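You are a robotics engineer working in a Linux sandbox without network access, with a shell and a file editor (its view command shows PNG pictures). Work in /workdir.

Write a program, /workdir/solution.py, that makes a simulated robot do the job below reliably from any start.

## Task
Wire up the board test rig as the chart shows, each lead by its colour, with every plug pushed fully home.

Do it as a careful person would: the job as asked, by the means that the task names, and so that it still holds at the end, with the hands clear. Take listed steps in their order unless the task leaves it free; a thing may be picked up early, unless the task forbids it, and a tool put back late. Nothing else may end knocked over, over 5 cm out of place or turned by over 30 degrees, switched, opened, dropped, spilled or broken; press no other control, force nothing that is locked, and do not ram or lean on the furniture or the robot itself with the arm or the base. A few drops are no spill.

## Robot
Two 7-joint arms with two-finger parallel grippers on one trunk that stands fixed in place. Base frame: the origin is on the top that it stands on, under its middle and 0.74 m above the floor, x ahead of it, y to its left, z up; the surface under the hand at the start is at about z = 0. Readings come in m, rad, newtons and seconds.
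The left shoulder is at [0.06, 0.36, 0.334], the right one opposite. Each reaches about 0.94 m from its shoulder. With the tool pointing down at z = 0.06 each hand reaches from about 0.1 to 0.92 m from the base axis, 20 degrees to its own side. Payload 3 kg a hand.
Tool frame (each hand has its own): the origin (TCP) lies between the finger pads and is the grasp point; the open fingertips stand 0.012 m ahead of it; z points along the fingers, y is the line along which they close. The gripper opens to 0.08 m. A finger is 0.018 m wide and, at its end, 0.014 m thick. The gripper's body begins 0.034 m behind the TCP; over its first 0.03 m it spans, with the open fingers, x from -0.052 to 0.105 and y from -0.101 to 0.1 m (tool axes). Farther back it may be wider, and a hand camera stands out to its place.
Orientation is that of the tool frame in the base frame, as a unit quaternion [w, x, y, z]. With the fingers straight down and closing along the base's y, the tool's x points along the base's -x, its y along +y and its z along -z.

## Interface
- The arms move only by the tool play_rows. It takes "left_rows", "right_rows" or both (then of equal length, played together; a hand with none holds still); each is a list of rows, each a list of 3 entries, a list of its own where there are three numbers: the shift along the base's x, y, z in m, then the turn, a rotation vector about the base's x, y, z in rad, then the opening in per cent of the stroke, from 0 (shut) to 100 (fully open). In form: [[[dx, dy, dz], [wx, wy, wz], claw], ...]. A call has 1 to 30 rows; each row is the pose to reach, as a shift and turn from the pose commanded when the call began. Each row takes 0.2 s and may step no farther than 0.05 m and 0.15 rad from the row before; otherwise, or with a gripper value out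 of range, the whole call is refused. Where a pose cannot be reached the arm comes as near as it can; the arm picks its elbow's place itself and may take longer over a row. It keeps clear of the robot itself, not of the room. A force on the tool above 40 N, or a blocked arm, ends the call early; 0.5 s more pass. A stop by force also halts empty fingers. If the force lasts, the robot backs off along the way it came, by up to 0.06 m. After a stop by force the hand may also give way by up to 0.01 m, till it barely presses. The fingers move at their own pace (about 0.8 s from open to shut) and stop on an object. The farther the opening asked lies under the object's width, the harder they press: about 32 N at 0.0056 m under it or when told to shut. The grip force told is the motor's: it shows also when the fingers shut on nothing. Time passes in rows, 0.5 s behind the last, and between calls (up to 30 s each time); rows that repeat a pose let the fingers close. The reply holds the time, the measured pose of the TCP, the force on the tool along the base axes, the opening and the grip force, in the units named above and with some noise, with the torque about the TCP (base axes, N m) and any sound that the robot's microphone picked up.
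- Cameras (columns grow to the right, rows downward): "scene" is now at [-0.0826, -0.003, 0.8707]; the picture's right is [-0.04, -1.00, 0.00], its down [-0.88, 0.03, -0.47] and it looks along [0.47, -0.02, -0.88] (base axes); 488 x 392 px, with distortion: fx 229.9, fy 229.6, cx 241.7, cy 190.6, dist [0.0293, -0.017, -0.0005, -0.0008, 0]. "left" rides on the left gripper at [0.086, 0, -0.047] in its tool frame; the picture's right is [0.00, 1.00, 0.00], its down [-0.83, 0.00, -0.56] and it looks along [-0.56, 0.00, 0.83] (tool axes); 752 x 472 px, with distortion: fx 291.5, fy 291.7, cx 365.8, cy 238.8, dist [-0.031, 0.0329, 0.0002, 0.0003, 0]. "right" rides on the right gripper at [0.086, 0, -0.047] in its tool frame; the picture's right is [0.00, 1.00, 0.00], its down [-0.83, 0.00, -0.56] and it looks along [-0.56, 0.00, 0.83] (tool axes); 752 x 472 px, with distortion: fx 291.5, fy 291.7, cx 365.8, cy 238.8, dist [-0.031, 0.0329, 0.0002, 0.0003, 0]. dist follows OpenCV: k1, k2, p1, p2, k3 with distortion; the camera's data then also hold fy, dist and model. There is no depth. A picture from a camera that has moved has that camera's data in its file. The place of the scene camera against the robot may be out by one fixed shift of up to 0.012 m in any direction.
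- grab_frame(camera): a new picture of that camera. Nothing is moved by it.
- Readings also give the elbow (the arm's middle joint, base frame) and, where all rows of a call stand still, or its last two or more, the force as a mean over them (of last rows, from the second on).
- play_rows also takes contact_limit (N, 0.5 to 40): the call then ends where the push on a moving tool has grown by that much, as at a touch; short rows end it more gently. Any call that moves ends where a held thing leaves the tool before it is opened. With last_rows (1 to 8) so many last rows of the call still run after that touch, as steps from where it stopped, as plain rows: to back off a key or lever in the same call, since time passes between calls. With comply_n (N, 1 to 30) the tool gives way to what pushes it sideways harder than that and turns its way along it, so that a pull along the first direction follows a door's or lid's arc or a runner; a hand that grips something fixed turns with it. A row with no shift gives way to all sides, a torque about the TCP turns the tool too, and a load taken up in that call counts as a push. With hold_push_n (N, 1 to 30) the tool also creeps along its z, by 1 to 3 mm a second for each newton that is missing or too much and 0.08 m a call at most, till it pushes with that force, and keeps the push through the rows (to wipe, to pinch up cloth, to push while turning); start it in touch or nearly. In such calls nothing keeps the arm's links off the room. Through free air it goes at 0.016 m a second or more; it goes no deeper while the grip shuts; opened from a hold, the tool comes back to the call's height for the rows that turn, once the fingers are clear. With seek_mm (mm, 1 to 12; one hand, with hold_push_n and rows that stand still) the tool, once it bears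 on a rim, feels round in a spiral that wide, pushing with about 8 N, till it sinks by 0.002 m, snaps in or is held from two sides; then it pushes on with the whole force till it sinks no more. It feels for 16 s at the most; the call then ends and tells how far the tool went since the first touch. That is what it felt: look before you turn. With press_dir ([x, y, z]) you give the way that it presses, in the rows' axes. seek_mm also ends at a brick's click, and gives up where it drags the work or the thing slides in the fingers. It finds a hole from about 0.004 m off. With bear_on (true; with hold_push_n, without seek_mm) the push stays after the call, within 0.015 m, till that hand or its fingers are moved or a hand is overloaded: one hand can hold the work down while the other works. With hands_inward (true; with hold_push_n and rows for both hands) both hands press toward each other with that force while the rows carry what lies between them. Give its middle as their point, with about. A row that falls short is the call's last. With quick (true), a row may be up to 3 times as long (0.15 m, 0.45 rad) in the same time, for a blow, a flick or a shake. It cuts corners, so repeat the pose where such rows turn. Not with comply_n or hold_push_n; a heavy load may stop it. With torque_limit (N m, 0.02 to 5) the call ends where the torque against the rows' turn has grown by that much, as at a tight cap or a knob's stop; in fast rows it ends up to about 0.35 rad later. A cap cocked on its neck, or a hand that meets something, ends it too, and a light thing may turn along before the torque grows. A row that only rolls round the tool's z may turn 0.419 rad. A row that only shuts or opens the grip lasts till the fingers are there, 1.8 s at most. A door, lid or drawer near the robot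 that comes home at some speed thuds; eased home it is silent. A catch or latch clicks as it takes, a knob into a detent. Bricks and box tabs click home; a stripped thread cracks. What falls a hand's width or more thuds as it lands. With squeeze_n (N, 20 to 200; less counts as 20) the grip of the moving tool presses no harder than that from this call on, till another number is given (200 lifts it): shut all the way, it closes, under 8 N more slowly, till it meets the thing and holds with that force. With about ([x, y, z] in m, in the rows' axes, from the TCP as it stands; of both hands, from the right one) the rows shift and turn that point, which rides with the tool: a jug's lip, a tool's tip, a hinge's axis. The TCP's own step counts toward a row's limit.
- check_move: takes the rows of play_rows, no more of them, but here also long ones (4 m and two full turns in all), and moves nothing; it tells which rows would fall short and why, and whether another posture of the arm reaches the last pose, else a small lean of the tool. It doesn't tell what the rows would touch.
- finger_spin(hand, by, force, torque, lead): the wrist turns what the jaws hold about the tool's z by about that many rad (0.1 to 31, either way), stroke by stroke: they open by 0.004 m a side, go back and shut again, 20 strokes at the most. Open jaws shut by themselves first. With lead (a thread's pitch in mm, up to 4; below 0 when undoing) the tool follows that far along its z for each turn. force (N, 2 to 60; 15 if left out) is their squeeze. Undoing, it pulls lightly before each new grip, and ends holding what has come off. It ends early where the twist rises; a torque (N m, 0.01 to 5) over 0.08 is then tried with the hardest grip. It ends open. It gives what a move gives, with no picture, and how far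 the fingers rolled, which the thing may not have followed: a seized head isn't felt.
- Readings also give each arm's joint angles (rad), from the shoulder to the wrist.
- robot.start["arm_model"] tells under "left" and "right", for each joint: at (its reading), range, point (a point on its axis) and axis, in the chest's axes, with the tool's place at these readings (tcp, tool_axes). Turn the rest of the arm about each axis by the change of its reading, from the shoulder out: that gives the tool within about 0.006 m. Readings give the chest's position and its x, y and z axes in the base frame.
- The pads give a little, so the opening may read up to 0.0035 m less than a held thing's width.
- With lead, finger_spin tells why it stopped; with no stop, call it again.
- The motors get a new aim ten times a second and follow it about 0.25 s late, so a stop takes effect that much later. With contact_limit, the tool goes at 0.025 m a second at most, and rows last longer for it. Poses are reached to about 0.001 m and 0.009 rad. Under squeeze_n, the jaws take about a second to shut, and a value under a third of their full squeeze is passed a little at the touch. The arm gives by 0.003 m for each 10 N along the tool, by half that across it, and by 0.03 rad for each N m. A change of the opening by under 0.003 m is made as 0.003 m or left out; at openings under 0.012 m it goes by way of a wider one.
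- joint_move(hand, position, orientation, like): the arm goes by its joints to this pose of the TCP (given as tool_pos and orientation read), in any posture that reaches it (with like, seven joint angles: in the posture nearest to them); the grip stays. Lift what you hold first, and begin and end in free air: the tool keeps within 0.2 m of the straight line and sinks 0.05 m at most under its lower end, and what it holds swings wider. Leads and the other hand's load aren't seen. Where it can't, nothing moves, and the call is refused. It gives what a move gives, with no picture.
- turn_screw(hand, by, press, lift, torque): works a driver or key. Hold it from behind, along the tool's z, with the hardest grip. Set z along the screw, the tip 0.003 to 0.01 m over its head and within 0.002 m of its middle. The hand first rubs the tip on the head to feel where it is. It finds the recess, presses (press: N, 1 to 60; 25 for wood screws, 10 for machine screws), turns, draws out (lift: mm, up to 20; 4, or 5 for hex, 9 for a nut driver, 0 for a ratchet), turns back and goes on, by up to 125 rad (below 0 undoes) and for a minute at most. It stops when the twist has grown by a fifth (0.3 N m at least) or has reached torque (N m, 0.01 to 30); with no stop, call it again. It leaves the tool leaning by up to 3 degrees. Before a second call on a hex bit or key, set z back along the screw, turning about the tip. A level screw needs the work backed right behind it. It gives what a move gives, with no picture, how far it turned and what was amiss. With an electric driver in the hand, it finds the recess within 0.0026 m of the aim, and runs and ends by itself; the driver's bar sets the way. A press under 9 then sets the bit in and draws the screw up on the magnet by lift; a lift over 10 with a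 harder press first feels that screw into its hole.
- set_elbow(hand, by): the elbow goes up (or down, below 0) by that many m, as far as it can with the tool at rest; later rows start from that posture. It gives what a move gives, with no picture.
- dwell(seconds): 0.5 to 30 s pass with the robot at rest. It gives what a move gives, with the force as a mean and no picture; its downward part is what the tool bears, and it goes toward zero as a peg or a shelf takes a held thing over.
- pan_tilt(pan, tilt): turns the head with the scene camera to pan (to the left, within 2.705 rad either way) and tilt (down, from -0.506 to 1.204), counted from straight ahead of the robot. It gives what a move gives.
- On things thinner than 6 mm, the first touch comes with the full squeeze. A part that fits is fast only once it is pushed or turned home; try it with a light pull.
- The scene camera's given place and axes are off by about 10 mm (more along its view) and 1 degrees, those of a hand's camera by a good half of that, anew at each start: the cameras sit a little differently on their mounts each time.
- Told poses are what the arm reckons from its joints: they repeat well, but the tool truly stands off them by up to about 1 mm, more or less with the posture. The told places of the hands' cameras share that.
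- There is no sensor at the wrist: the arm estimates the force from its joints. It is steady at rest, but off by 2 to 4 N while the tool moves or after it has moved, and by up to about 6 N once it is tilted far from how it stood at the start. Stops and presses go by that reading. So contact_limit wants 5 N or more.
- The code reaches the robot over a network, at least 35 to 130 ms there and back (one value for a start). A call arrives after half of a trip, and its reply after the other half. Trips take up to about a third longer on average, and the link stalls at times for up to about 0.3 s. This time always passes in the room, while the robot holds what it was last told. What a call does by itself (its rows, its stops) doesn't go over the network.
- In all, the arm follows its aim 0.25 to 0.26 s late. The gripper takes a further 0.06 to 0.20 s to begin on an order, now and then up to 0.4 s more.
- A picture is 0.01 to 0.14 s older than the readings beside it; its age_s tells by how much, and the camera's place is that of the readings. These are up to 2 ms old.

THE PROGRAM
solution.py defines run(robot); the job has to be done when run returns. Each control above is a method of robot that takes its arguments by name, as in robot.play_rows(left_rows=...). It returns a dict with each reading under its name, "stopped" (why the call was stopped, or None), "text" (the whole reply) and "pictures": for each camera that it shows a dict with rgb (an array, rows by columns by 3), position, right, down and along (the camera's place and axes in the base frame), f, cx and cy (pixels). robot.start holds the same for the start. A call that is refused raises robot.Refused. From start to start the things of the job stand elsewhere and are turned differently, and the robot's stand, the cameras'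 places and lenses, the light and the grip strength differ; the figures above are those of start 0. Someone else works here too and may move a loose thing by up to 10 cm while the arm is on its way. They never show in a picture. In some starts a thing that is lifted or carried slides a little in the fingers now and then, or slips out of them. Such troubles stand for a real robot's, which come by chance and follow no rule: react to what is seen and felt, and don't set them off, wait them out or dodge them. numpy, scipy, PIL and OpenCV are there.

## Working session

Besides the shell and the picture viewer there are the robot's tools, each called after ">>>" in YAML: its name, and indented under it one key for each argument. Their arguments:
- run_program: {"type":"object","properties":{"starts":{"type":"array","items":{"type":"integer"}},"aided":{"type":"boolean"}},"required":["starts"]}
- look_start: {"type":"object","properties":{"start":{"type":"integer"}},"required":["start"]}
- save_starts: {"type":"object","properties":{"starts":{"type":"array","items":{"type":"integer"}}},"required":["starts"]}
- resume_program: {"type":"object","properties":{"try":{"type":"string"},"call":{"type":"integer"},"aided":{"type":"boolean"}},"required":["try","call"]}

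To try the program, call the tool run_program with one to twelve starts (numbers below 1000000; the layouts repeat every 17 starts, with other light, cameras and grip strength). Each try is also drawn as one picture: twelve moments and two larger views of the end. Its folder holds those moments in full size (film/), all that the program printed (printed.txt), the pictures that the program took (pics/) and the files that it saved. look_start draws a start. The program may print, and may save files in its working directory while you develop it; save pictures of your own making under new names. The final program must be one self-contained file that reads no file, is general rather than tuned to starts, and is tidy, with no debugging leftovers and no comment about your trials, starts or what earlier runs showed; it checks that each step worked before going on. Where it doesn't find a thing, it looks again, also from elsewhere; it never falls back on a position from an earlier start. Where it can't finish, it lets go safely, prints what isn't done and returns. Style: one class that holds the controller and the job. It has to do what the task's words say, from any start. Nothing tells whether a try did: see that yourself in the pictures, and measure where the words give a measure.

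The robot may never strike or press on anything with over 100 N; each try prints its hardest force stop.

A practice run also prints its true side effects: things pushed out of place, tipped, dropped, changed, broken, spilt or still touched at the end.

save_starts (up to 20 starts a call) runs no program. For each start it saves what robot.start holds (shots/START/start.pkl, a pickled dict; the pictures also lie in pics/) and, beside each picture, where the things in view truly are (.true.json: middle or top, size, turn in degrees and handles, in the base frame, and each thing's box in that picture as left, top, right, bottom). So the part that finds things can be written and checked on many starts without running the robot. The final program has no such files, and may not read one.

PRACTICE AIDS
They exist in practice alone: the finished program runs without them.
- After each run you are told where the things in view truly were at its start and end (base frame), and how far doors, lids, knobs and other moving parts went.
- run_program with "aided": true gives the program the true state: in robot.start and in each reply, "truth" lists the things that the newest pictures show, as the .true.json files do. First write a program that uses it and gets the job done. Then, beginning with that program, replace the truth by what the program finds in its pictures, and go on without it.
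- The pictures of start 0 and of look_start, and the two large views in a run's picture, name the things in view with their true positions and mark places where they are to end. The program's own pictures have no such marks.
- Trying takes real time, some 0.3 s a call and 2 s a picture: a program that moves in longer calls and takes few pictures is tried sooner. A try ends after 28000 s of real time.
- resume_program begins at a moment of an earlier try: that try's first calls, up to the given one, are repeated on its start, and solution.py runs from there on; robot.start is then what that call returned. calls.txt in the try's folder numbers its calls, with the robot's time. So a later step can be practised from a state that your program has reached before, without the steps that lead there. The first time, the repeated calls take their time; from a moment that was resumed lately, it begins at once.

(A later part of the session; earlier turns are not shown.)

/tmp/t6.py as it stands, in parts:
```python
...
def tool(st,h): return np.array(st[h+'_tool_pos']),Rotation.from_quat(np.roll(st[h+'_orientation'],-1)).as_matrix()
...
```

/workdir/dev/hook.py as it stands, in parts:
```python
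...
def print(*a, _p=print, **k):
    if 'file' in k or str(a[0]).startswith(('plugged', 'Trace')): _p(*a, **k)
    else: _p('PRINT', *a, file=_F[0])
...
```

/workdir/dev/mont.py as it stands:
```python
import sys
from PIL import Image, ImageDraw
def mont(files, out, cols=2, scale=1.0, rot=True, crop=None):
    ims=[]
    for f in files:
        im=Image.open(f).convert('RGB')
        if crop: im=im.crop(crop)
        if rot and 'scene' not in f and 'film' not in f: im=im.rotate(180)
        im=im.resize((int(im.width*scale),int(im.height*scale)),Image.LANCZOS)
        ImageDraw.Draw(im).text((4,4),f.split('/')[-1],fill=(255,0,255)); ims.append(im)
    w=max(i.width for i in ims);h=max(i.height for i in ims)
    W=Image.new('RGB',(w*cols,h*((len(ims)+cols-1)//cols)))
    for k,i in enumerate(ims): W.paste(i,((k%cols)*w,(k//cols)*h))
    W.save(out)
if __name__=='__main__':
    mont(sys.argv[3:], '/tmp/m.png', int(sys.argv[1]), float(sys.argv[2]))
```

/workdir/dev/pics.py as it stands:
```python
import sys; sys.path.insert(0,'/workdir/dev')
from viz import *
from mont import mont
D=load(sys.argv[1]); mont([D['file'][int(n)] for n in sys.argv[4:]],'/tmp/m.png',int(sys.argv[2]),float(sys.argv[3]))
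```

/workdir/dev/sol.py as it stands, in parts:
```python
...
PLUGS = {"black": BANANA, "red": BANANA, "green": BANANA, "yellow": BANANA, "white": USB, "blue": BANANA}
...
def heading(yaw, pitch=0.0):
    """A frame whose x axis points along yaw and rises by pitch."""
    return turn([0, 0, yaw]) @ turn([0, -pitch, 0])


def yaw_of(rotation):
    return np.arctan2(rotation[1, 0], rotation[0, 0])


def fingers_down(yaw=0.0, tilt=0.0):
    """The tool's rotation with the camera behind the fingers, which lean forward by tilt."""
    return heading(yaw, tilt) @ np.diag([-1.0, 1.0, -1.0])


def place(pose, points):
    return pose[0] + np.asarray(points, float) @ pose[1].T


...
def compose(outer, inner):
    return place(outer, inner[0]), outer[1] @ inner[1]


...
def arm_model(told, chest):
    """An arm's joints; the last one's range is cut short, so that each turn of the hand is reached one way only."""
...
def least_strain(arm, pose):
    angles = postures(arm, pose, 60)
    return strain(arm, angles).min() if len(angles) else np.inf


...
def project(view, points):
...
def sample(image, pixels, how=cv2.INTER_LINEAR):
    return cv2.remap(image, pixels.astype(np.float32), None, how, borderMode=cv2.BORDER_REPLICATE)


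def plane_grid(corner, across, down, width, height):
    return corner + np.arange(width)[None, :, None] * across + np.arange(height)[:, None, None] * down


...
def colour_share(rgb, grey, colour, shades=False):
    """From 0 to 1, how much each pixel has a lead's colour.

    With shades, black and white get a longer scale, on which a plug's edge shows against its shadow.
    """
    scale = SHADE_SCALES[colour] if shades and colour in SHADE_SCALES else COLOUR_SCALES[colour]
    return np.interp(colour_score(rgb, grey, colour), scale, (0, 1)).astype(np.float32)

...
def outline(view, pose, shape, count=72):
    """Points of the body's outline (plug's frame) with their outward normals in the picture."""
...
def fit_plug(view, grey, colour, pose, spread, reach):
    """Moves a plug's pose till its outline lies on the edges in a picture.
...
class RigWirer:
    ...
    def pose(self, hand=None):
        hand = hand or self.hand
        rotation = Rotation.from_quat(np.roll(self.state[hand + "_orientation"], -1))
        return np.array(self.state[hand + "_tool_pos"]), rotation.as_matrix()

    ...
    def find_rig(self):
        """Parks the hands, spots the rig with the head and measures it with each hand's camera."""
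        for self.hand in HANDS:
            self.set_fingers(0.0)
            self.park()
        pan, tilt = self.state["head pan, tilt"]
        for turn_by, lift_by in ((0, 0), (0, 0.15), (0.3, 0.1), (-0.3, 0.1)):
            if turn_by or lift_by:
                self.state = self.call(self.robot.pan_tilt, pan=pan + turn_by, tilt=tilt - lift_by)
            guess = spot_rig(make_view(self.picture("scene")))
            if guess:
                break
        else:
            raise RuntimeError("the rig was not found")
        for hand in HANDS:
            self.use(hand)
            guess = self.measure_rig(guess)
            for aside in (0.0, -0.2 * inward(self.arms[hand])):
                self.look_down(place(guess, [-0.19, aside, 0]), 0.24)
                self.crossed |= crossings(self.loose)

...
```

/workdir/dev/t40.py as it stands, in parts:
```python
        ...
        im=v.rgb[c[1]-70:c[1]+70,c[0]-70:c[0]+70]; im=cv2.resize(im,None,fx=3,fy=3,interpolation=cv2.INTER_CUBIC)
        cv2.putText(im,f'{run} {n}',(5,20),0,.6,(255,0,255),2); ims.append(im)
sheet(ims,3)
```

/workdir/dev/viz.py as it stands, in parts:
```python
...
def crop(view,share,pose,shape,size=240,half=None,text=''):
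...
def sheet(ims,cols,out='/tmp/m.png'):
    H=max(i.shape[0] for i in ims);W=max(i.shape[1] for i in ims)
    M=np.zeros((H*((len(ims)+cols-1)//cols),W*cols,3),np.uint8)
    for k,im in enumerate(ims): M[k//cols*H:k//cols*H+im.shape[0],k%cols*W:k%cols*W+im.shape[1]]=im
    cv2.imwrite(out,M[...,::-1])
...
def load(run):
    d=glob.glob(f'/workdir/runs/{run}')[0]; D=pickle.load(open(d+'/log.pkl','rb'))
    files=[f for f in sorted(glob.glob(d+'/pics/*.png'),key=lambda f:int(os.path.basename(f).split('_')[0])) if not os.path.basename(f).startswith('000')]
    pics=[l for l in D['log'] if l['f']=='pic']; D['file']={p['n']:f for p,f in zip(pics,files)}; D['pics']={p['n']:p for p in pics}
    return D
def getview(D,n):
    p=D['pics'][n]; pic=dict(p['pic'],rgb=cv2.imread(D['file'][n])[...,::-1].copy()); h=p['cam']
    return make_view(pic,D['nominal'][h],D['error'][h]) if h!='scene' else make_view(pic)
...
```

```bash
cd /workdir; cat > dev/t41.py <<'E'
import sys; sys.path.insert(0,'/workdir/dev')
from viz import *
S=pickle.load(open('/workdir/shots/0/start.pkl','rb'))
arm=arm_model(S['arm_model']['left'],np.array(S['chest position']))
ys=np.arange(0.55,-0.56,-0.1)
for z,tilt in((0.015,0.28),(0.015,0.0),(0.3,0.28),(0.5,0.1)):
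  print('z',z,'tilt',tilt,' yaw 0 | -1.57(in) | +1.2(out)')
  for x in (0.45,0.35,0.3,0.25,0.2,0.15):
    print('%.2f'%x,' | '.join(' '.join('%2d'%min(99,least_strain(arm,(np.array([x,y,z]),fingers_down(yaw,tilt)))) for y in ys) for yaw in(0,-1.57,1.2,-2.5)))
print(ys*100)
E
python3 dev/t41.py
```

```text
z 0.015 tilt 0.28  yaw 0 | -1.57(in) | +1.2(out)
0.45  0  0  0  0  0  0  0  0  0  2 99 99 |  5  2  0  0  0  0  0  0  0  0 99 99 |  0  0  0  0  0  0  0  0  3 99 99 99 | 67 22  6  2  0  0  0  0  0 99 99 99
0.35  0  0  0  0  0  0  0  0  0  0 99 99 | 32 15  1  0  0  0  0  0  0  0 99 99 |  0  0  0  1  0  0  0  2  7 99 99 99 | 79 33 10  5  1  0  0  0  0  0 99 99
0.30  1  4 15  1  0  0  0  0  0 13 99 99 | 55 39 12  2  0  0  1  0  0  7 99 99 |  0  0  8  1  0  0  1  5 22 99 99 99 | 82 18  6  5  2  0  0  0  0  0 99 99
0.25  2 23 59 12  0  0  0  0 10 52 99 99 | 72 70 99 17  0  0  0  0  3 37 22 99 |  1 12 40 14  1  0  3 15 51 99 99 99 | 60 14  7 11  3  0  0  0  0  0 99 99
0.20  9 99 99 43  1  0  0  1 37 99 99 99 | 79 99 99 98  1  0  0  0 11 86 55 99 | 14 58 99 34  1  1  6 21 95 99 99 99 |  4 15 30 42  8  1  0  0  0  9 99 99
0.15 30 99 99 88 12  8  7 11 78 99 99 99 | 99 99 99 99 13  1  5  0 14 99 99 99 | 40 99 99 42  1  3 10 25 99 99 99 99 |  5 33 58 94 18  0  0  0  0 25 99 99
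z 0.015 tilt 0.0  yaw 0 | -1.57(in) | +1.2(out)
0.45  0  0  0  0  0  0  0  0  0 99 99 99 |  2  0  0  0  0  0  0  0  0 99 99 99 |  0  0  0  0  0  0  0  0  0 99 99 99 | 27  7  3  1  0  0  0  0  0 99 99 99
0.35  0  0  0  1  0  0  0  0  0  0 99 99 | 17  3  0  0  0  0  0  0  0  0 99 99 |  0  0  0  1  0  0  0  0  0  6 99 99 | 19  6  4  3  1  0  0  0  0  0 99 99
0.30  0  2  9  1  1  0  0  0  0  8 99 99 | 27  6 10  1  1  0  0  0  0  8 99 99 |  0  1  6  2  1  0  0  0  1 18 99 99 | 24  7  4  3  2  0  0  0  0  0 99 99
0.25  1 17 43  9  1  0  0  0  7 39 99 99 | 34 32 47  9  1  0  0  0  7 39 99 99 |  1  9 34 19  1  0  0  0  6 99 99 99 |  2  4  8 13  2  0  0  0  0  2 99 99
0.20  4 47 99 29  1  0  0  0 27 97 99 99 | 47 46 99 31  1  0  0  0 19 96 99 99 | 10 45 90 44  1  0  0  3 42 99 99 99 |  3  6 32 49  6  0  0  0  0 18 99 99
0.15 19 93 99 68  8  3  2  7 64 99 99 99 | 34 53 99 69  8  3  2  0 24 99 99 99 | 29 99 99 60  1  0  5 16 99 99 99 99 |  5 17 99 99 13  1  0  0  3 41 99 99
z 0.3 tilt 0.28  yaw 0 | -1.57(in) | +1.2(out)
0.45  0  0  0  0  0  0  0  0  0  1 99 99 |  0  0  0  0  0  0  0  0  0  0 99 99 |  0  0  0  0  0  0  0  0  1 99 99 99 | 17  4  1  0  0  0  0  0  0 99 99 99
0.35  0  2  7  5  4  4  2  0  0  0 99 99 |  0  0  0  2  1  2  2  0  0  0 99 99 |  0  3  3  3  2  2  0  1  1 99 99 99 | 34 39  4  1  0  0  0  0  0  0 99 99
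0.30  1 16 99 15  9  5  4  0  0 16 99 99 |  0  0 11  4  4  6  3  0  0  6 99 99 |  1 25 15  5  3  3  1  1  8 99 99 99 | 50 64  6  2  2  2  1  0  0  0 99 99
0.25  3 99 99 99 64 51  7  2 10 62 99 99 |  2  9 53 21  7  5  4  0  2 34 24 99 |  7 99 99 28  9  4  3  3 35 99 99 99 |  5 99 11 10  3  4  2  1  0  0 99 99
0.20  9 99 99 99 68 54 14  1 37 99 99 99 |  3 27 99 99 99 56 26  1 10 81 66 99 | 99 99 99 99 58 13  4 11 93 99 99 99 |  3 99 99 40 10  5  3  0  0  9 99 99
0.15 26 99 99 99 93 57 19 11 76 99 99 99 |  2 99 99 99 99 60 31  2 12 99 99 99 | 99 99 99 99 54 10  6 25 99 99 99 99 |  2 20 99 99 86 15  7  1  0 27 99 99
z 0.5 tilt 0.1  yaw 0 | -1.57(in) | +1.2(out)
0.45  0  0  0  0  0  0  0  0 99 99 99 99 |  0  0  0  0  0  0  0  0  2 99 99 99 |  0  0  0  0  0  0  0  0 99 99 99 99 | 20  5  1  0  0  0  0  0 99 99 99 99
0.35  0  0  0  1  1  1  0  0  2 99 99 99 |  0  0  0  0  0  0  0  0  0 99 99 99 |  0  0  0  0  1  0  0  0 18 99 99 99 |  5  9  4  1  0  0  0  0  1 99 99 99
0.30  0  0  1  2  2  1  1  0  3 99 99 99 |  1  0  0  2  1  2  1  0  0 99 99 99 |  0  0  1  1  2  1  1  0 19 99 99 99 |  2  6  7  2  1  1  0  0  1 99 99 99
0.25  0  1  4  3  2  2  2  0  3 99 99 99 |  2  2  2  3  2  2  2  1  0 99 99 99 |  0  1  3  2  2  2  1  1 23 99 99 99 |  1  4 99  3  2  1  2  0  1 99 99 99
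0.20  1  6 99  5  3  2  3  1  2 99 99 99 |  9  8  8  6  2  2  3  1  0 45 99 99 |  1  5 11  3  2  2  2  2 29 99 99 99 |  1  3 15  5  2  2  2  1  1 99 99 99
0.15  2 99 99 10  5  3  2  2  2 99 99 99 |  6 99 99 99  4  3  3  3  0 55 99 99 |  2 99 99  6  3  2  2  3 99 99 99 99 |  1  5 99  9  3  2  2  2  0 64 99 99
[ 55.  45.  35.  25.  15.   5.  -5. -15. -25. -35. -45. -55.]
```

```bash
cd /workdir; cat > dev/t42.py <<'E'
import sys; sys.path.insert(0,'/workdir/dev')
from viz import *
ims=[]
for run,k,y0,d0 in [('017_start41',0,0.08,0.2),('017_start41',0,-0.13,0.24),('017_start18',2,-0.1,0.2),('017_start48',0,0.15,0.22),('017_start48',0,0.02,0.22),('016_start29',2,-0.02,0.22),('016_start29',3,-0.17,0.22),('015_start3',0,0.0,0.2),('015_start2',0,0.2,0.2)]:
    D=load(run); L=[l for l in D['log'] if l['f']=='look_down']; n=L[k]['n']; v=getview(D,n); rig=D['rigs'][D['pics'][n]['cam']]
    grid=plane_grid(place(rig,[-d0+0.09,y0+0.1,0.003]),np.array([0,-0.0005,0]),np.array([-0.0005,0,0]),400,360)
    im=sample(v.rgb,project(v,grid),cv2.INTER_CUBIC); im=np.clip(im*(130/np.median(im)),0,255).astype(np.uint8)
    cv2.putText(im,f'{run} {n}',(5,20),0,.6,(255,0,255),2); ims.append(im)
sheet(ims,3)
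E
python3 dev/t42.py
```

```text
(no output)
```

View /tmp/m.png

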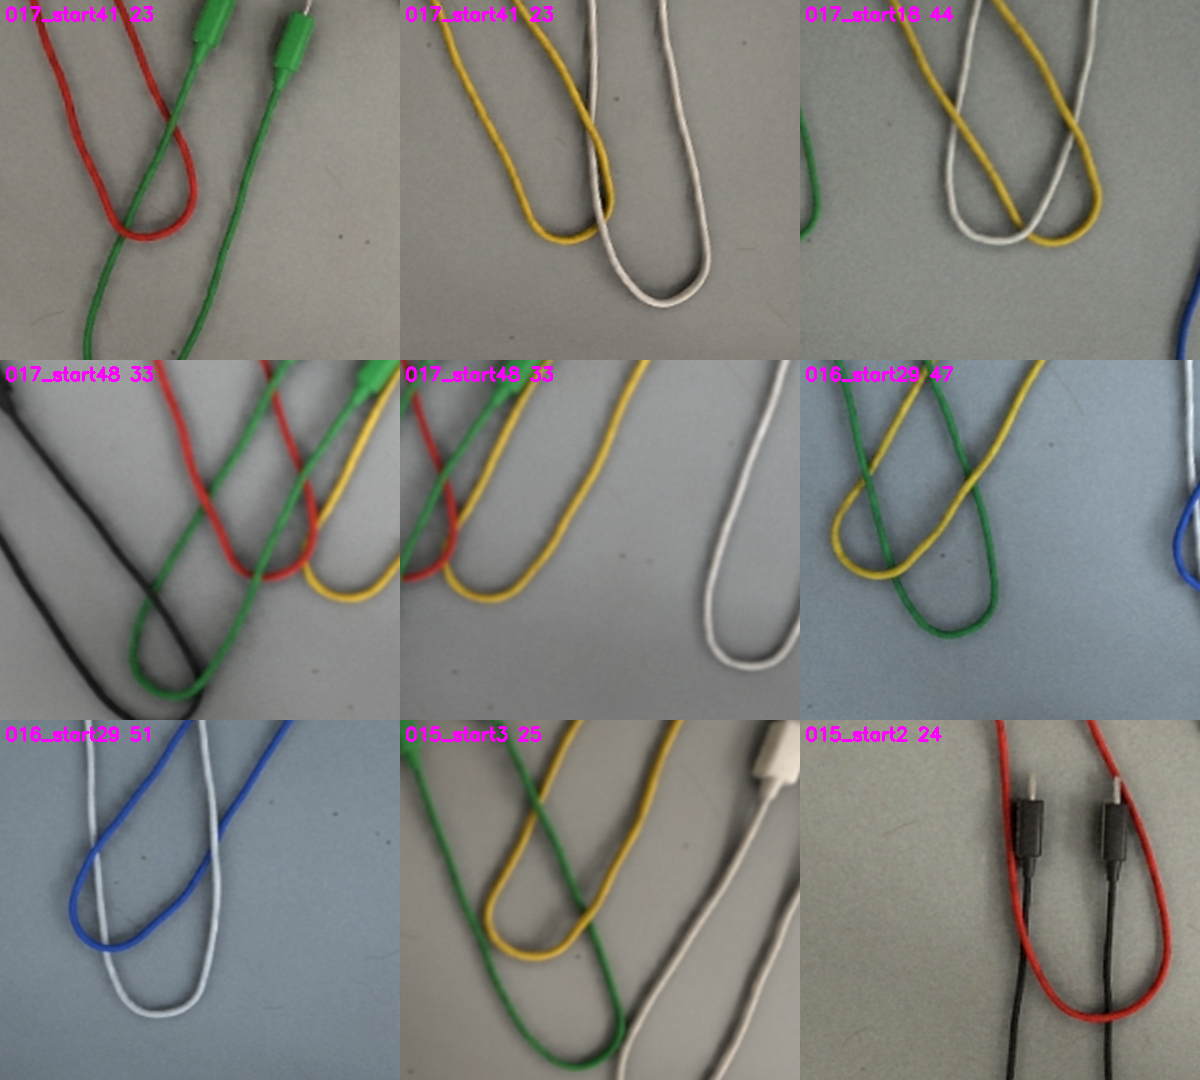

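```bash
cd /workdir; for r in 017_start18 017_start41 017_start48; do grep -B14 "!! take RuntimeError('something" runs/$r/notes.txt | grep -E "^> take|^= fit|STOP|!! take" | cut -c1-130 | sed 's/STOP.*/STOP/'; done; cat > dev/t43.py <<'E'
import re,glob,numpy as np
rows=[]
for d in sorted(glob.glob('/workdir/runs/01[4-7]_*')):
    T=open(d+'/notes.txt').read()
    for blk in T.split('> carry_out')[1:]:
        if '> enter' not in blk: continue
        m=re.search(r'= aim .*\n  truth (.*)',blk)
        if not m: continue
        ts=[(float(z),float(t)) for z,t in re.findall(r'\[.*?,.*?, *(\S+?)\]\), \S+, (\d+)',m.group(1))]
        ts=[t for z,t in ts if z>55]
        b=blk[blk.find('> enter'):]; b=re.split(r'> (?:next_step|let_go|inspect|locate)',b)[0]
        if ts: rows.append((90-ts[0],'!!' in b,'seek' in b or 'clock:' in b,len(re.findall(r'#\d+ play',b[b.find('> push_home'):]))-3))
rows=np.array(rows)
for lo,hi in((0,0),(1,2),(3,4),(5,7),(8,11),(12,16),(17,90)):
    r=rows[(abs(rows[:,0])>=lo)&(abs(rows[:,0])<=hi)]; print(lo,hi,len(r),'fail',int(r[:,1].sum()),'seek',int(r[:,2].sum()),'calls',r[:,3].astype(int)[:25])
E
python3 dev/t43.py
```

```text
> take (<yellow [397.7 -49.3   7. ] yaw 46 c1.88>, <at [-21.   0.] yaw 0.0 tilt 0.30 b0 l14 h0>)
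= fit [407.5 -39.2   6.9] e[ 0.3  0.3 45.8] -> [407.9 -38.9   6.5] e[ 1.  -1.4 45.1] 58/63
   #210 play_ r t419 [ -0.4  -0.1 -16.3] -> [392.7 -53.5  25.8] F [ 0.1 -2.2  1.5] g21.0 q   STOP
!! take RuntimeError('something lies under the hand')
> take (<yellow [397.9 -49.1   6.9] yaw 46 c1.89>, <at [-21.   0.] yaw 0.0 tilt 0.30 b0 l17 h0>)
= fit [407.6 -39.1   6.8] e[ 0.2  0.3 45.7] -> [407.3 -38.9   6.6] e[ 0.9 -1.4 46.4] 59/63
   #221 play_ r t443 [ -0.2  -0.5 -16.5] -> [393.  -53.5  25.9] F [ 0.8 -2.   1.7] g21.0 q   STOP
!! take RuntimeError('something lies under the hand')
> take (<yellow [397.6 -49.3   6.8] yaw 46 c1.89>, <at [-34.   0.] yaw 0.0 tilt 0.40 b0 l17 h0>)
   #231 play_ r t470 [  0.2  -0.1 -19.9] -> [383.5 -64.2  20.7] F [ 1.5 -2.5  1.1] g16.1 q   STOP
!! take RuntimeError('something lies under the hand')
> take (<red [397.3 216.9   7.7] yaw -9 c1.79>, <at [-14.   0.] yaw 0.0 tilt 0.00 b2 l25 h171>)
= fit [411.1 214.7   7.6] e[ 2.5  0.2 -8.7] -> [412.2 214.5   6.4] e[-0.1 -0.8 -7.6] 51/64
   #372 play_ l t751 [ -0.1   0.9 -10.7] -> [398.  215.4  24.1] F [ 1.4 -1.   1.8] g20.7 q   STOP
!! take RuntimeError('something lies under the hand')
> take (<blue [ 410.  -292.3    6.7] yaw -55 c1.91>, <at [-43.8  -2. ] yaw 0.8 tilt 0.20 b0 l0 h70>)
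   #655 play_ l t1270 [  0.6   0.5 -14.1] -> [ 390.5 -269.6   21.3] F [ 2.1 -0.1  1.2] g29.9 q   STOP
!! take RuntimeError('something lies under the hand')
> take (<blue [ 352.7 -174.4    7.3] yaw -70 c1.95>, <at [-21.   0.] yaw 0.4 tilt 0.25 b0 l28 h84>)
= fit [ 357.6 -187.5    7.3] e[ -0.1   0.1 -69.7] -> [ 358.2 -188.2    5.9] e[  3.    3.6 -78.1] 48/63
   #703 play_ l t1362 [  0.3  -0.7 -10.1] -> [ 354.8 -167.3   26.2] F [1.6 0.1 0.1] g29.9 q   STOP
!! take RuntimeError('something lies under the hand')
> take (<red [381.4 114.5   6.9] yaw -56 c1.92>, <at [-43.8  -1.9] yaw 0.8 tilt 0.40 b0 l0 h0>)
   #112 play_ r t222 [ -0.5  -0.3 -20.3] -> [363.7 138.8  21.7] F [-0.9  0.   2.4] g30.1 q   STOP
!! take RuntimeError('something lies under the hand')
= fit [ 373.3 -265.3    7.9] e[ -2.8  -0.1 -35.2] -> [ 373.3 -265.3    7.9] e[ -2.8  -0.1 -35.2] 0/62
   #758 play_ l t1622 [ -0.    0.7 -14. ] -> [ 355.7 -253.6   26.1] F [ 2.1 -0.5  0. ] g30.0 q   STOP
!! take RuntimeError('something lies under the hand')
> take (<blue [ 309.  -121.5    5.5] yaw 6 c1.36>, <at [-21.   0.] yaw -0.1 tilt 0.25 b0 l99 h189>)
= fit [ 322.9 -120.1    5.5] e[ 0.  -0.   5.9] -> [ 321.5 -119.8    4.6] e[-2.   0.4 10. ] 20/64
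   #816 play_ l t1734 [  0.4   0.3 -10. ] -> [ 301.9 -122.9   27.2] F [1.4 0.6 1.1] g23.0 q   STOP
!! take RuntimeError('something lies under the hand')
0 0 101 fail 7 seek 16 calls [ 2  2  3 -3  2 52 49 -3  2  3  2  3  3 60 42  3  2  1  2  2  2  2  0  1
  2]
1 2 16 fail 2 seek 2 calls [ 3  3  1  2 37  2 24  1  2  2  3  2  2  2  2  2]
3 4 11 fail 0 seek 3 calls [3 3 2 4 3 0 3 2 4 2 3]
5 7 4 fail 1 seek 0 calls [ 1 10  6 15]
8 11 2 fail 1 seek 1 calls [3 6]
12 16 2 fail 2 seek 2 calls [13 14]
17 90 4 fail 4 seek 0 calls [13 62  8  3]
```

```bash
cd /workdir; sed -n '/#204 /,/#211 /p' runs/017_start18/notes.txt | cut -c1-200; python3 dev/pics.py 017_start18 2 0.9 204 208
```

```text
   #204 PIC
= look_down <green [ 391.1 -134.6    6.8] yaw 3 c1.98> <yellow [421.8 -73.8   5.6] yaw 21 c1.94> <yellow [397.7 -49.3   7. ] yaw 46 c1.88> <blue [ 353.2 -257.7    5.5] yaw -14 c1.72>
= locate <green [ 391.1 -134.6    6.8] yaw 3 c1.98> <yellow [421.8 -73.8   5.6] yaw 21 c1.94> <yellow [397.7 -49.3   7. ] yaw 46 c1.88> <blue [ 353.2 -257.7    5.5] yaw -14 c1.72>
= next_step PLUG r <yellow [397.7 -49.3   7. ] yaw 46 c1.88> >current meter COM <at [-21.   0.] yaw 0.0 tilt 0.30 b0 l14 h0> land [370.4  53.9   0. ] cost -1.0
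> carry_out (PLUG r <yellow [397.7 -49.3   7. ] yaw 46 c1.88> >current meter COM <at [-21.   0.] yaw 0.0 tilt 0.30 b0 l14 h0> land [370.4  53.9   0. ] cost -1.0)
> take (<yellow [397.7 -49.3   7. ] yaw 46 c1.88>, <at [-21.   0.] yaw 0.0 tilt 0.30 b0 l14 h0>)
   #205 joint r t413  -> [415.7 -57.5 141.8] F [2.4 0.2 0.9] g21.0 q [ 2.1  0.5 -1.3  2.5  0.9  0.7 -0.4]   
   #206 joint r t415  -> [392.5 -54.3 135. ] F [ 1.7 -1.2  0.4] g21.0 q [ 2.3  0.5 -1.3  2.6  1.4  0.4 -1.1]   
   #207 play_ r t416 [  0.3   0.  -70.7] -> [392.9 -54.3  63.6] F [ 1.1 -2.9 -0.9] g21.0 q    
   #208 PIC
= fit [407.5 -39.2   6.9] e[ 0.3  0.3 45.8] -> [407.9 -38.9   6.5] e[ 1.  -1.4 45.1] 58/63
   #209 play_ r t417 [  0.2   0.6 -29. ] -> [393.5 -53.6  34.6] F [ 0.1 -2.2  0.3] g21.0 q    
   #210 play_ r t419 [ -0.4  -0.1 -16.3] -> [392.7 -53.5  25.8] F [ 0.1 -2.2  1.5] g21.0 q   STOP stopped in row 6 (right hand): the force on the tool changed by as much as was asked; the commanded po
!! take RuntimeError('something lies under the hand')
!! carry_out RuntimeError('something lies under the hand')
PRINT Trouble: something lies under the hand
> let_go ()
   #211 play_ r t429 [  0.    0.  224.2] -> [393.  -54.  249.6] F [ 2.9 -1.9  0.2] g21.0 q [ 2.7  0.7 -1.9  2.6  1.   0.7 -0.8]   
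```

View /tmp/m.png

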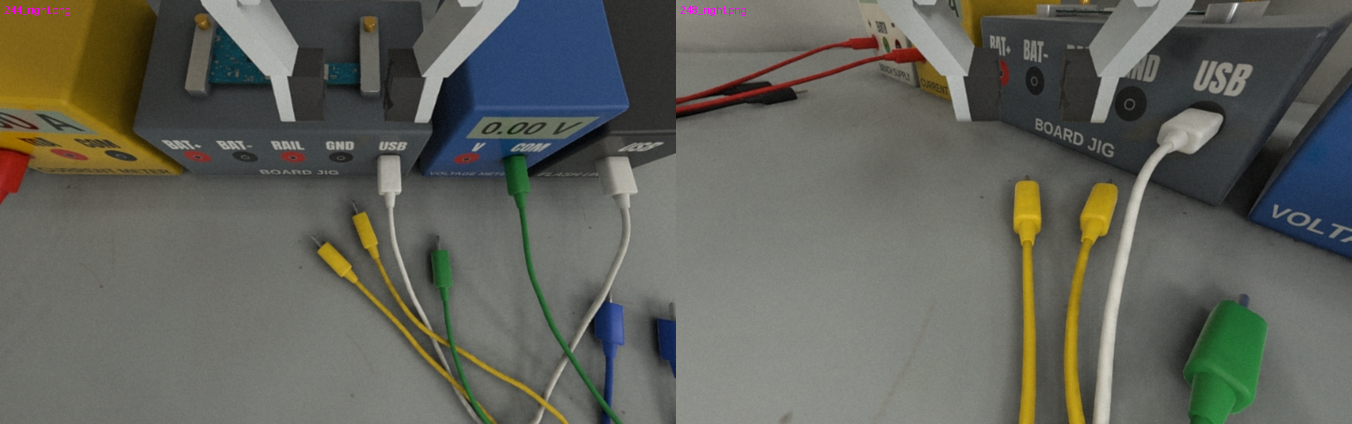

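```bash
cd /workdir; cat > dev/mkset.py <<'E'
import sys; sys.path.insert(0,'/workdir/dev')
from viz import *
out=[]
for d in sorted(glob.glob('/workdir/runs/01[2-9]_*')):
    run=os.path.basename(d)
    try: D=load(run)
    except Exception as e: print(run,e); continue
    for l in D['log']:
        if l['f']=='fit_plug' and l['args'][5]==10.0:
            n=l['n']; p=D['pics'].get(n)
            if not p or not p['truth']: continue
            col=l['args'][2]; pose=l['args'][3]; mid=place(pose,[-0.014,0,0])
            ts=[t for t in p['truth'] if t['name']==col+' test plug' and np.linalg.norm(np.array(t['centre'][:2])-mid[:2])<0.012]
            if not ts: continue
            v=getview(D,n)
            out.append(dict(run=run,n=n,col=col,pose=pose,grey=l['args'][1],truth=ts[0],view=v,ret=l['ret']))
print(len(out)); pickle.dump(out,open('/tmp/close.pkl','wb'))
for o in out:
    t=o['truth']
    if t['tilt']<87 or t['centre'][2]>0.0075: print(o['run'],o['n'],o['col'],t['tilt'],t['centre'][2])
print(out[0]['truth'])
E
python3 dev/mkset.py
```

```text
178
012_start1 165 yellow 67 0.011
012_start1 252 green 94 0.008
012_start1 325 green 85 0.007
012_start1 488 white 82 0.007
012_start1 637 black 86 0.008
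012_start1 675 black 74 0.01
014_start16 142 white 90 0.008
015_start1 478 green 70 0.01
015_start1 528 green 67 0.011
015_start1 537 green 67 0.011
015_start1 782 green 67 0.011
015_start1 1019 white 90 0.008
015_start12 681 green 71 0.01
015_start12 794 black 91 0.012
015_start12 952 green 84 0.007
015_start14 429 green 78 0.008
015_start14 500 black 86 0.007
016_start24 420 green 85 0.007
016_start29 510 black 83 0.007
017_start18 264 yellow 79 0.009
017_start18 306 yellow 74 0.009
017_start41 145 green 82 0.008
017_start41 698 blue 70 0.01
017_start41 712 blue 71 0.01
017_start41 773 blue 71 0.01
017_start48 316 green 54 0.016
{'name': 'red test plug', 'centre': [0.326, 0.1, 0.006], 'size': [0.012, 0.012, 0.052], 'yaw': -85.0, 'tilt': 90, 'foot_top_z': [0.0, 0.012]}
```

```bash
cd /workdir; cat > dev/t44.py <<'E'
import sys; sys.path.insert(0,'/workdir/dev')
from viz import *
import time
S=pickle.load(open('/tmp/close.pkl','rb'))
def resting(pose,shape,dip):
    mid=place(pose,[-0.014,0,0]); R=heading(yaw_of(pose[1]),-dip)
    f=mid+R[:,0]*0.014; f[2]=max(shape.half_height,shape.pin*np.sin(dip)+0.002)
    return f,R
def dipof(p): return -np.degrees(np.arcsin(p[1][2,0]))
t0=time.time(); res=[]; ims=[]
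for o in S:
    sh=PLUGS[o['col']]; r=[]
    for dip in (0,0.13,0.26,0.39):
        p,f=fit_plug(o['view'],o['grey'],o['col'],resting(o['pose'],sh,dip),[0.003,0.003,0.001,0.1,0.06,0.06],10.0)
        r.append((f.mean()-0.1*dip,p,f))
    b=max(r,key=lambda x:x[0]); t=90-o['truth']['tilt']; e=dipof(b[1])
    res.append((t,e,b[2].mean()))
    if abs(t)>4 or abs(e)>4:
        print(o['run'],o['n'],o['col'],'true',t,'est %.0f'%e,'z %.1f'%(place(b[1],[-0.012,0,0])[2]*1000),o['truth']['centre'][2],' '.join('%.0f:%.2f'%(dipof(x[1]),x[2].mean()) for x in r))
        if abs(t-e)>5: ims.append(crop(o['view'],colour_share(o['view'].rgb,o['grey'],o['col'],True),b[1],sh,200,text='%d %d %.0f'%(o['n'],t,e)))
res=np.array(res); ok=res[:,2]>0.4; print(ok.mean(),np.percentile(abs(res[ok,0]-res[ok,1]),[50,80,95,99]),time.time()-t0)
sheet(ims[:16],4)
E
python3 dev/t44.py
```

```text
012_start1 165 yellow true 23 est 25 z 12.8 0.011 -2:0.50 12:0.49 18:0.54 25:0.63
012_start1 222 green true 0 est 6 z 8.8 0.007 6:0.78 9:0.79 11:0.77 17:0.77
012_start1 237 green true 0 est 12 z 10.3 0.007 5:0.79 8:0.76 12:0.85 16:0.79
012_start1 252 green true -4 est -7 z 7.5 0.008 -7:1.00 -2:0.95 6:0.81 13:0.92
012_start1 325 green true 5 est 3 z 7.7 0.007 1:0.94 3:0.97 8:0.89 13:0.89
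012_start1 488 white true 8 est 4 z 8.0 0.007 2:0.83 4:0.85 16:0.78 21:0.83
012_start1 511 white true 0 est 14 z 5.8 0.005 0:0.81 11:0.89 14:0.94 21:0.85
012_start1 604 black true 0 est 8 z 7.8 0.007 2:0.75 8:0.79 11:0.81 20:0.79
012_start1 637 black true 4 est 9 z 7.2 0.008 -4:0.29 9:0.37 14:0.31 22:0.24
012_start1 675 black true 16 est 11 z 4.4 0.01 9:0.80 11:0.82 13:0.80 16:0.69
013_start14 281 white true 0 est 14 z 5.1 0.005 -3:0.83 1:0.84 14:0.95 16:0.95
013_start8 364 white true 0 est 14 z 5.3 0.005 -3:0.83 1:0.86 14:0.95 17:0.85
014_start16 104 white true -1 est -5 z 5.5 0.005 -5:1.00 -1:0.89 10:0.86 16:0.81
014_start16 142 white true 0 est 9 z 8.7 0.008 -1:0.64 4:0.63 9:0.71 14:0.66
015_start1 138 yellow true 1 est -5 z 5.0 0.006 -5:0.95 -2:0.95 9:0.75 21:0.57
015_start1 478 green true 20 est 6 z 8.4 0.01 6:0.52 13:0.53 18:0.54 20:0.54
015_start1 528 green true 23 est 24 z 8.0 0.011 -1:0.41 11:0.52 14:0.50 24:0.63
015_start1 537 green true 23 est 19 z 7.3 0.011 -1:0.38 9:0.48 19:0.67 22:0.66
015_start1 782 green true 23 est 22 z 7.4 0.011 3:0.55 9:0.58 17:0.65 22:0.76
015_start1 902 white true 0 est 14 z 5.8 0.005 -4:0.88 2:0.88 14:0.97 16:0.90
015_start1 1019 white true 0 est 7 z 9.2 0.008 2:0.75 7:0.79 9:0.76 12:0.68
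015_start12 60 red true 0 est -4 z 5.7 0.006 -4:0.98 -2:0.95 4:0.85 20:0.68
015_start12 249 white true 0 est -4 z 5.0 0.005 -4:0.63 5:0.55 9:0.52 22:0.46
015_start12 376 black true 0 est 7 z 3.6 0.006 2:0.79 7:0.84 9:0.72 21:0.48
015_start12 681 green true 19 est 9 z 6.2 0.01 5:0.78 9:0.80 14:0.70 19:0.75
015_start12 906 white true 0 est 14 z 4.6 0.005 -5:0.81 -1:0.83 14:0.95 16:0.94
015_start12 952 green true 6 est 4 z 8.5 0.007 1:0.83 4:0.89 7:0.79 15:0.81
015_start12 970 green true 0 est 15 z 6.2 0.006 -3:0.91 -1:0.87 5:0.79 15:0.95
015_start14 142 yellow true 0 est 19 z 4.7 0.006 -3:0.87 -1:0.87 6:0.82 19:0.93
015_start14 255 white true 0 est 14 z 5.1 0.005 -3:0.91 1:0.88 14:0.97 16:0.89
015_start14 289 white true 0 est 13 z 4.9 0.005 -4:0.83 1:0.84 13:0.98 15:0.92
015_start14 429 green true 12 est 11 z 7.4 0.008 7:0.95 11:0.98 12:0.94 15:0.94
015_start14 466 black true 0 est -5 z 5.3 0.006 -5:0.67 5:0.50 11:0.51 23:0.37
015_start2 51 green true 0 est -4 z 5.7 0.006 -4:0.98 -0:0.98 9:0.81 20:0.84
015_start2 76 green true 0 est -5 z 5.8 0.006 -5:1.00 -0:0.94 7:0.87 17:0.70
015_start2 129 yellow true 0 est -4 z 4.1 0.006 -4:0.84 -1:0.79 7:0.82 20:0.62
015_start2 241 white true 0 est -6 z 1.6 0.005 -6:0.80 2:0.59 15:0.71 19:0.61
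015_start2 446 black true 0 est -5 z 3.5 0.006 -5:0.70 1:0.67 14:0.63 21:0.59
015_start3 167 white true 0 est 13 z 5.9 0.005 -4:0.92 3:0.92 13:0.98 16:0.87
015_start3 193 white true 0 est -4 z 6.2 0.005 -4:0.92 4:0.91 13:0.92 16:0.89
015_start3 363 black true 0 est 7 z 4.6 0.006 -4:0.76 -2:0.76 7:0.97 25:0.65
015_start3 396 black true 0 est -5 z 3.5 0.006 -5:0.84 -3:0.82 12:0.46 26:0.45
016_start24 201 black true 0 est 8 z 4.7 0.006 -6:0.81 -3:0.78 8:0.90 26:0.59
016_start24 270 white true 0 est 18 z 6.9 0.005 -1:0.80 2:0.83 8:0.81 18:0.87
016_start24 338 white true 0 est 17 z 6.3 0.005 1:0.57 7:0.56 17:0.63 19:0.61
016_start24 391 green true 0 est -5 z 6.5 0.006 -5:0.75 -1:0.75 8:0.59 20:0.52
016_start24 420 green true 5 est 2 z 6.6 0.007 2:1.00 4:1.00 7:1.00 12:0.95
016_start29 92 red true 0 est -5 z 5.5 0.006 -5:1.00 -2:1.00 9:0.72 19:0.56
016_start29 199 blue true 0 est -4 z 6.6 0.006 -4:1.00 0:0.98 7:0.95 17:0.87
016_start29 217 white true 0 est 13 z 5.6 0.005 -5:0.92 3:0.90 13:0.95 14:0.95
016_start29 241 white true 0 est -5 z 5.8 0.005 -5:0.91 4:0.91 13:0.92 14:0.87
016_start29 510 black true 7 est 1 z 4.7 0.007 1:0.81 2:0.76 11:0.45 24:0.46
016_start33 135 yellow true 0 est -5 z 5.4 0.006 -5:0.97 -1:0.97 6:0.84 21:0.72
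016_start33 214 white true 0 est -6 z 2.1 0.005 -6:0.77 1:0.53 16:0.63 18:0.58
016_start33 246 white true 0 est 14 z 4.4 0.005 -4:0.76 4:0.79 14:0.93 17:0.92
016_start33 343 green true 0 est -4 z 5.1 0.006 -4:0.84 -2:0.77 7:0.78 19:0.77
016_start33 376 black true 0 est 11 z 7.7 0.006 -6:0.83 -2:0.77 11:0.85 22:0.82
016_start33 406 black true 0 est 8 z 4.5 0.006 -3:0.78 -1:0.77 8:0.93 25:0.55
017_start18 104 green true 0 est -4 z 5.8 0.006 -4:0.97 -0:0.92 7:0.89 20:0.80
017_start18 131 green true 0 est -5 z 6.1 0.006 -5:1.00 -1:1.00 8:0.89 16:0.70
017_start18 264 yellow true 11 est 7 z 5.8 0.009 7:0.98 9:0.97 11:0.90 15:0.85
017_start18 306 yellow true 16 est 14 z 6.7 0.009 6:0.70 14:0.90 16:0.89 17:0.81
017_start41 58 white true 0 est -5 z 4.3 0.005 -5:0.94 2:0.88 13:0.95 16:0.81
017_start41 106 green true 0 est -4 z 5.8 0.006 -4:1.00 -2:1.00 5:0.97 14:0.94
017_start41 145 green true 8 est 6 z 7.1 0.008 4:0.98 6:1.00 8:0.87 14:0.78
017_start41 184 black true 0 est -5 z 4.1 0.006 -5:0.73 -1:0.70 10:0.63 26:0.58
017_start41 225 black true 0 est 10 z 2.2 0.006 3:0.74 10:0.84 11:0.64 20:0.52
017_start41 698 blue true 20 est 15 z 6.2 0.01 9:0.81 15:1.00 16:1.00 17:1.00
017_start41 712 blue true 19 est 13 z 6.0 0.01 10:0.87 13:1.00 14:1.00 16:1.00
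017_start41 773 blue true 19 est 14 z 5.9 0.01 11:0.90 14:1.00 16:1.00 18:0.98
017_start46 79 white true 0 est 13 z 6.4 0.005 -4:0.92 -0:0.89 13:0.95 16:0.87
017_start46 266 yellow true 0 est 15 z 7.1 0.006 -2:0.81 1:0.83 8:0.89 15:0.93
017_start48 71 red true 0 est -4 z 6.0 0.006 -4:0.89 -1:0.90 6:0.89 18:0.75
017_start48 197 white true 0 est -4 z 5.0 0.005 -4:0.91 -0:0.87 13:0.89 17:0.85
017_start48 234 white true 0 est 13 z 4.1 0.005 -4:0.82 1:0.83 13:0.90 19:0.74
017_start48 316 green true 36 est 24 z 10.7 0.016 -2:0.27 5:0.26 12:0.26 24:0.38
017_start48 367 green true 0 est 9 z 9.8 0.007 9:0.84 12:0.84 14:0.84 17:0.75
017_start48 885 black true 0 est 7 z 5.6 0.006 4:0.61 1:0.81 7:0.83 18:0.63
0.9887640449438202 [ 3.5  5.8 13.8 17.2] 22.67687964439392
```

View /tmp/m.png

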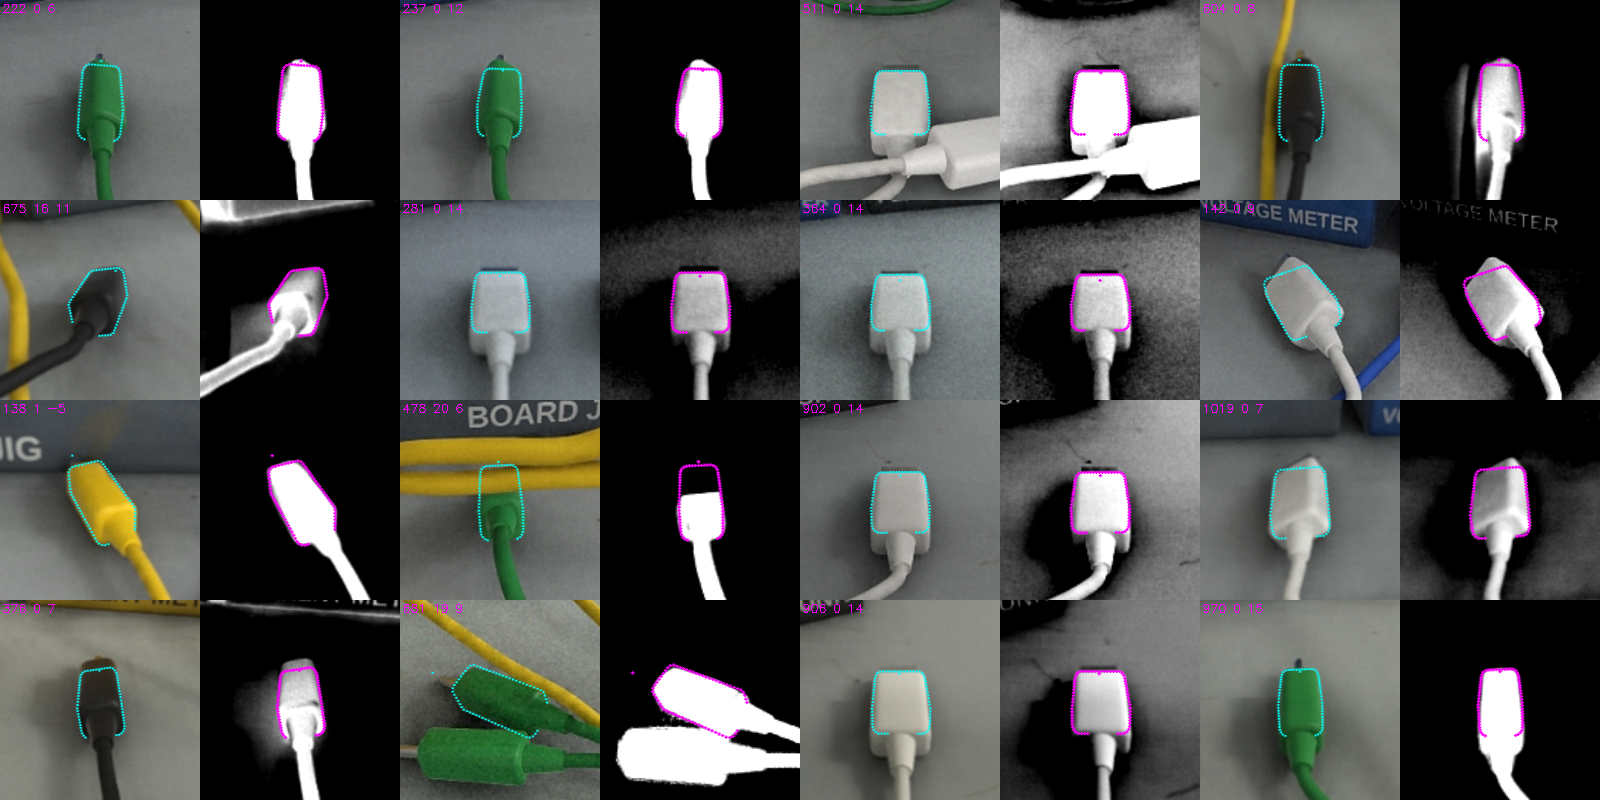

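```bash
cd /workdir; cat > dev/mkset2.py <<'E'
import sys; sys.path.insert(0,'/workdir/dev')
from viz import *
out=[]
for d in sorted(glob.glob('/workdir/runs/01[2-9]_*')):
    run=os.path.basename(d); D=load(run); L=D['log']
    for i,l in enumerate(L):
        if l['f']=='aim':
            p=[x for x in L[:i] if x['f']=='pic'][-1]; n=p['n']
            if not p['truth']: continue
            col=l['args'][0].colour; v=getview(D,n); hold=l['args'][2]
            mid=place(compose(v.tool,hold),[-0.012,0,0])
            ts=[t for t in p['truth'] if t['name']==col+' test plug' and np.linalg.norm(np.array(t['centre'])-mid)<0.015]
            if not ts: continue
            out.append(dict(run=run,n=n,col=col,hold=hold,truth=ts[0],view=v,off=np.array(ts[0]['centre'])-mid))
print(len(out)); pickle.dump(out,open('/tmp/hand.pkl','wb'))
ims=[]
pit=[o for o in out if abs(o['truth']['tilt']-90)>4]; flat=[o for o in out if abs(o['truth']['tilt']-90)<=1][::9]
for o in pit[:18]+flat[:12]:
    v=o['view']; c=project(v,v.tool[0]); k=2.2
    M=np.array([[-k,0,110+k*c[0]],[0,-k,90+k*c[1]]]); im=cv2.warpAffine(v.rgb,M,(220,220),flags=cv2.INTER_CUBIC)
    im=np.clip(im*(110/np.median(v.rgb)),0,255).astype(np.uint8)
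    pose=compose(v.tool,o['hold']); pts,_=outline(v,pose,PLUGS[o['col']])
    for p in project(v,place(pose,pts)):
        q=M@np.r_[p,1]; cv2.circle(im,(int(q[0]*8),int(q[1]*8)),6,(0,255,255),-1,cv2.LINE_AA,3)
    cv2.putText(im,'%d dip%d dz%.0f'%(o['n'],90-o['truth']['tilt'],o['off'][2]*1000),(2,14),0,.5,(255,0,255),1); ims.append(im)
sheet(ims,6)
E
python3 dev/mkset2.py; grep -A14 "^> enter" runs/017_start46/notes.txt | grep -v "^[>=]" | cut -c1-110 | sed -n '4,9p;16,21p;28,33p;40,45p'
```

```text
154
   #67 play_ r t119 [10.5  0.   0. ] -> [442.5   9.6  50.1] F [-7.2 -3.2  1.5] g15.0 q    
   #68 play_ r t121 [ 6.8 -0.2  0.5] -> [448.1   9.7  49.9] F [-11.8  -4.8   3.3] g15.0 q  snap  
   #69 play_ r t123 [0. 0. 0.] -> [448.2   9.7  49.9] F [-0.8 -2.6  1.2] g24.8 q    
   #70 play_ r t124 [-12.  -0.  30.] -> [439.1   9.5  80. ] F [-0.1 -0.1  0.4] g24.8 q    
   #71 play_ r t131 [  0.   0. 170.] -> [439.2   9.6 250.2] F [-0.5 -2.  -0.5] g24.8 q [ 2.4  0.7 -1.6  2.3  0
   #72 joint r t133  -> [387.4 -57.3 241.7] F [ 1.  -0.3  1.2] g24.8 q [ 2.3  0.8 -1.7  2.3  0.9  1.4  0. ]   
   #91 play_ r t162 [10.5  0.   0. ] -> [ 442.1 -157.2   54.3] F [-11.6  -2.5   2.9] g14.7 q   STOP stopped in
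   #92 play_ r t164 [ 7.2 -0.3  1. ] -> [ 446.5 -157.2   54.6] F [-10.9  -0.9   0.5] g14.7 q  snap  
   #93 play_ r t166 [0. 0. 0.] -> [ 446.5 -157.2   54.6] F [-0.6 -0.8  1.3] g24.8 q    
   #94 play_ r t167 [-12.  -0.  30.] -> [ 437.  -157.9   85.4] F [ 0.6 -0.6  0.3] g24.8 q    
   #95 play_ r t175 [  0.    0.  164.6] -> [ 436.7 -157.5  249.9] F [ 1.  -2.6 -1.2] g24.8 q [ 2.6  0.7 -2.   
   #96 joint r t177  -> [374.  -58.  240.3] F [ 1.6 -3.   1.1] g24.8 q [ 2.2  0.8 -1.7  2.3  0.9  1.6  0. ]   
   #128 play_ l t264 [9.6 0.9 0.6] -> [444.7 -84.9  49.9] F [-12.1   3.2   2.1] g11.2 q    
   #129 play_ l t266 [4.3 1.1 1.1] -> [448.1 -84.7  50. ] F [-10.6  -0.5  -1.1] g11.2 q  snap  
   #130 play_ l t267 [0. 0. 0.] -> [448.1 -84.8  50. ] F [ 0.9  0.  -0.4] g21.0 q    
   #131 play_ l t268 [-12.   0.  30.] -> [441.  -82.5  80.3] F [ 1.7  0.8 -0.2] g21.0 q    
   #132 play_ l t276 [  0.    0.  169.7] -> [441.4 -83.1 250.9] F [ 0.9 -0.7 -0.3] g21.0 q [ 2.2  0.7 -1.4  2.
   #133 joint l t277  -> [374.1 -57.4 240. ] F [ 0.9 -1.4 -0.6] g21.0 q [ 2.   0.5 -1.3  2.1  0.7  1.3  0.4]  
   #167 play_ r t338 [ 9.9 -0.3  0.3] -> [445.4 118.1  49.1] F [-13.4  -7.1   2.1] g10.9 q    
   #168 play_ r t340 [ 3.9 -1.   0.8] -> [446.4 117.7  49.2] F [-17.4  -4.4   0.5] g10.9 q    
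   #169 play_ r t342 [ 2.9 -0.2  0.3] -> [449.7 117.8  49.1] F [-15.8  -4.5   0. ] g10.9 q  snap  
   #170 play_ r t344 [0. 0. 0.] -> [449.7 117.8  49.1] F [-1.8 -1.9  0.2] g21.0 q    
   #171 play_ r t345 [-12.  -0.  30.] -> [444.1 116.4  79.6] F [ 0.  -2.9 -0.6] g21.0 q    
   #172 play_ r t352 [  0.    0.  170.4] -> [444.4 116.4 250.2] F [ 1.  -2.2 -1.5] g21.0 q [ 0.   0.4  1.   2.
```

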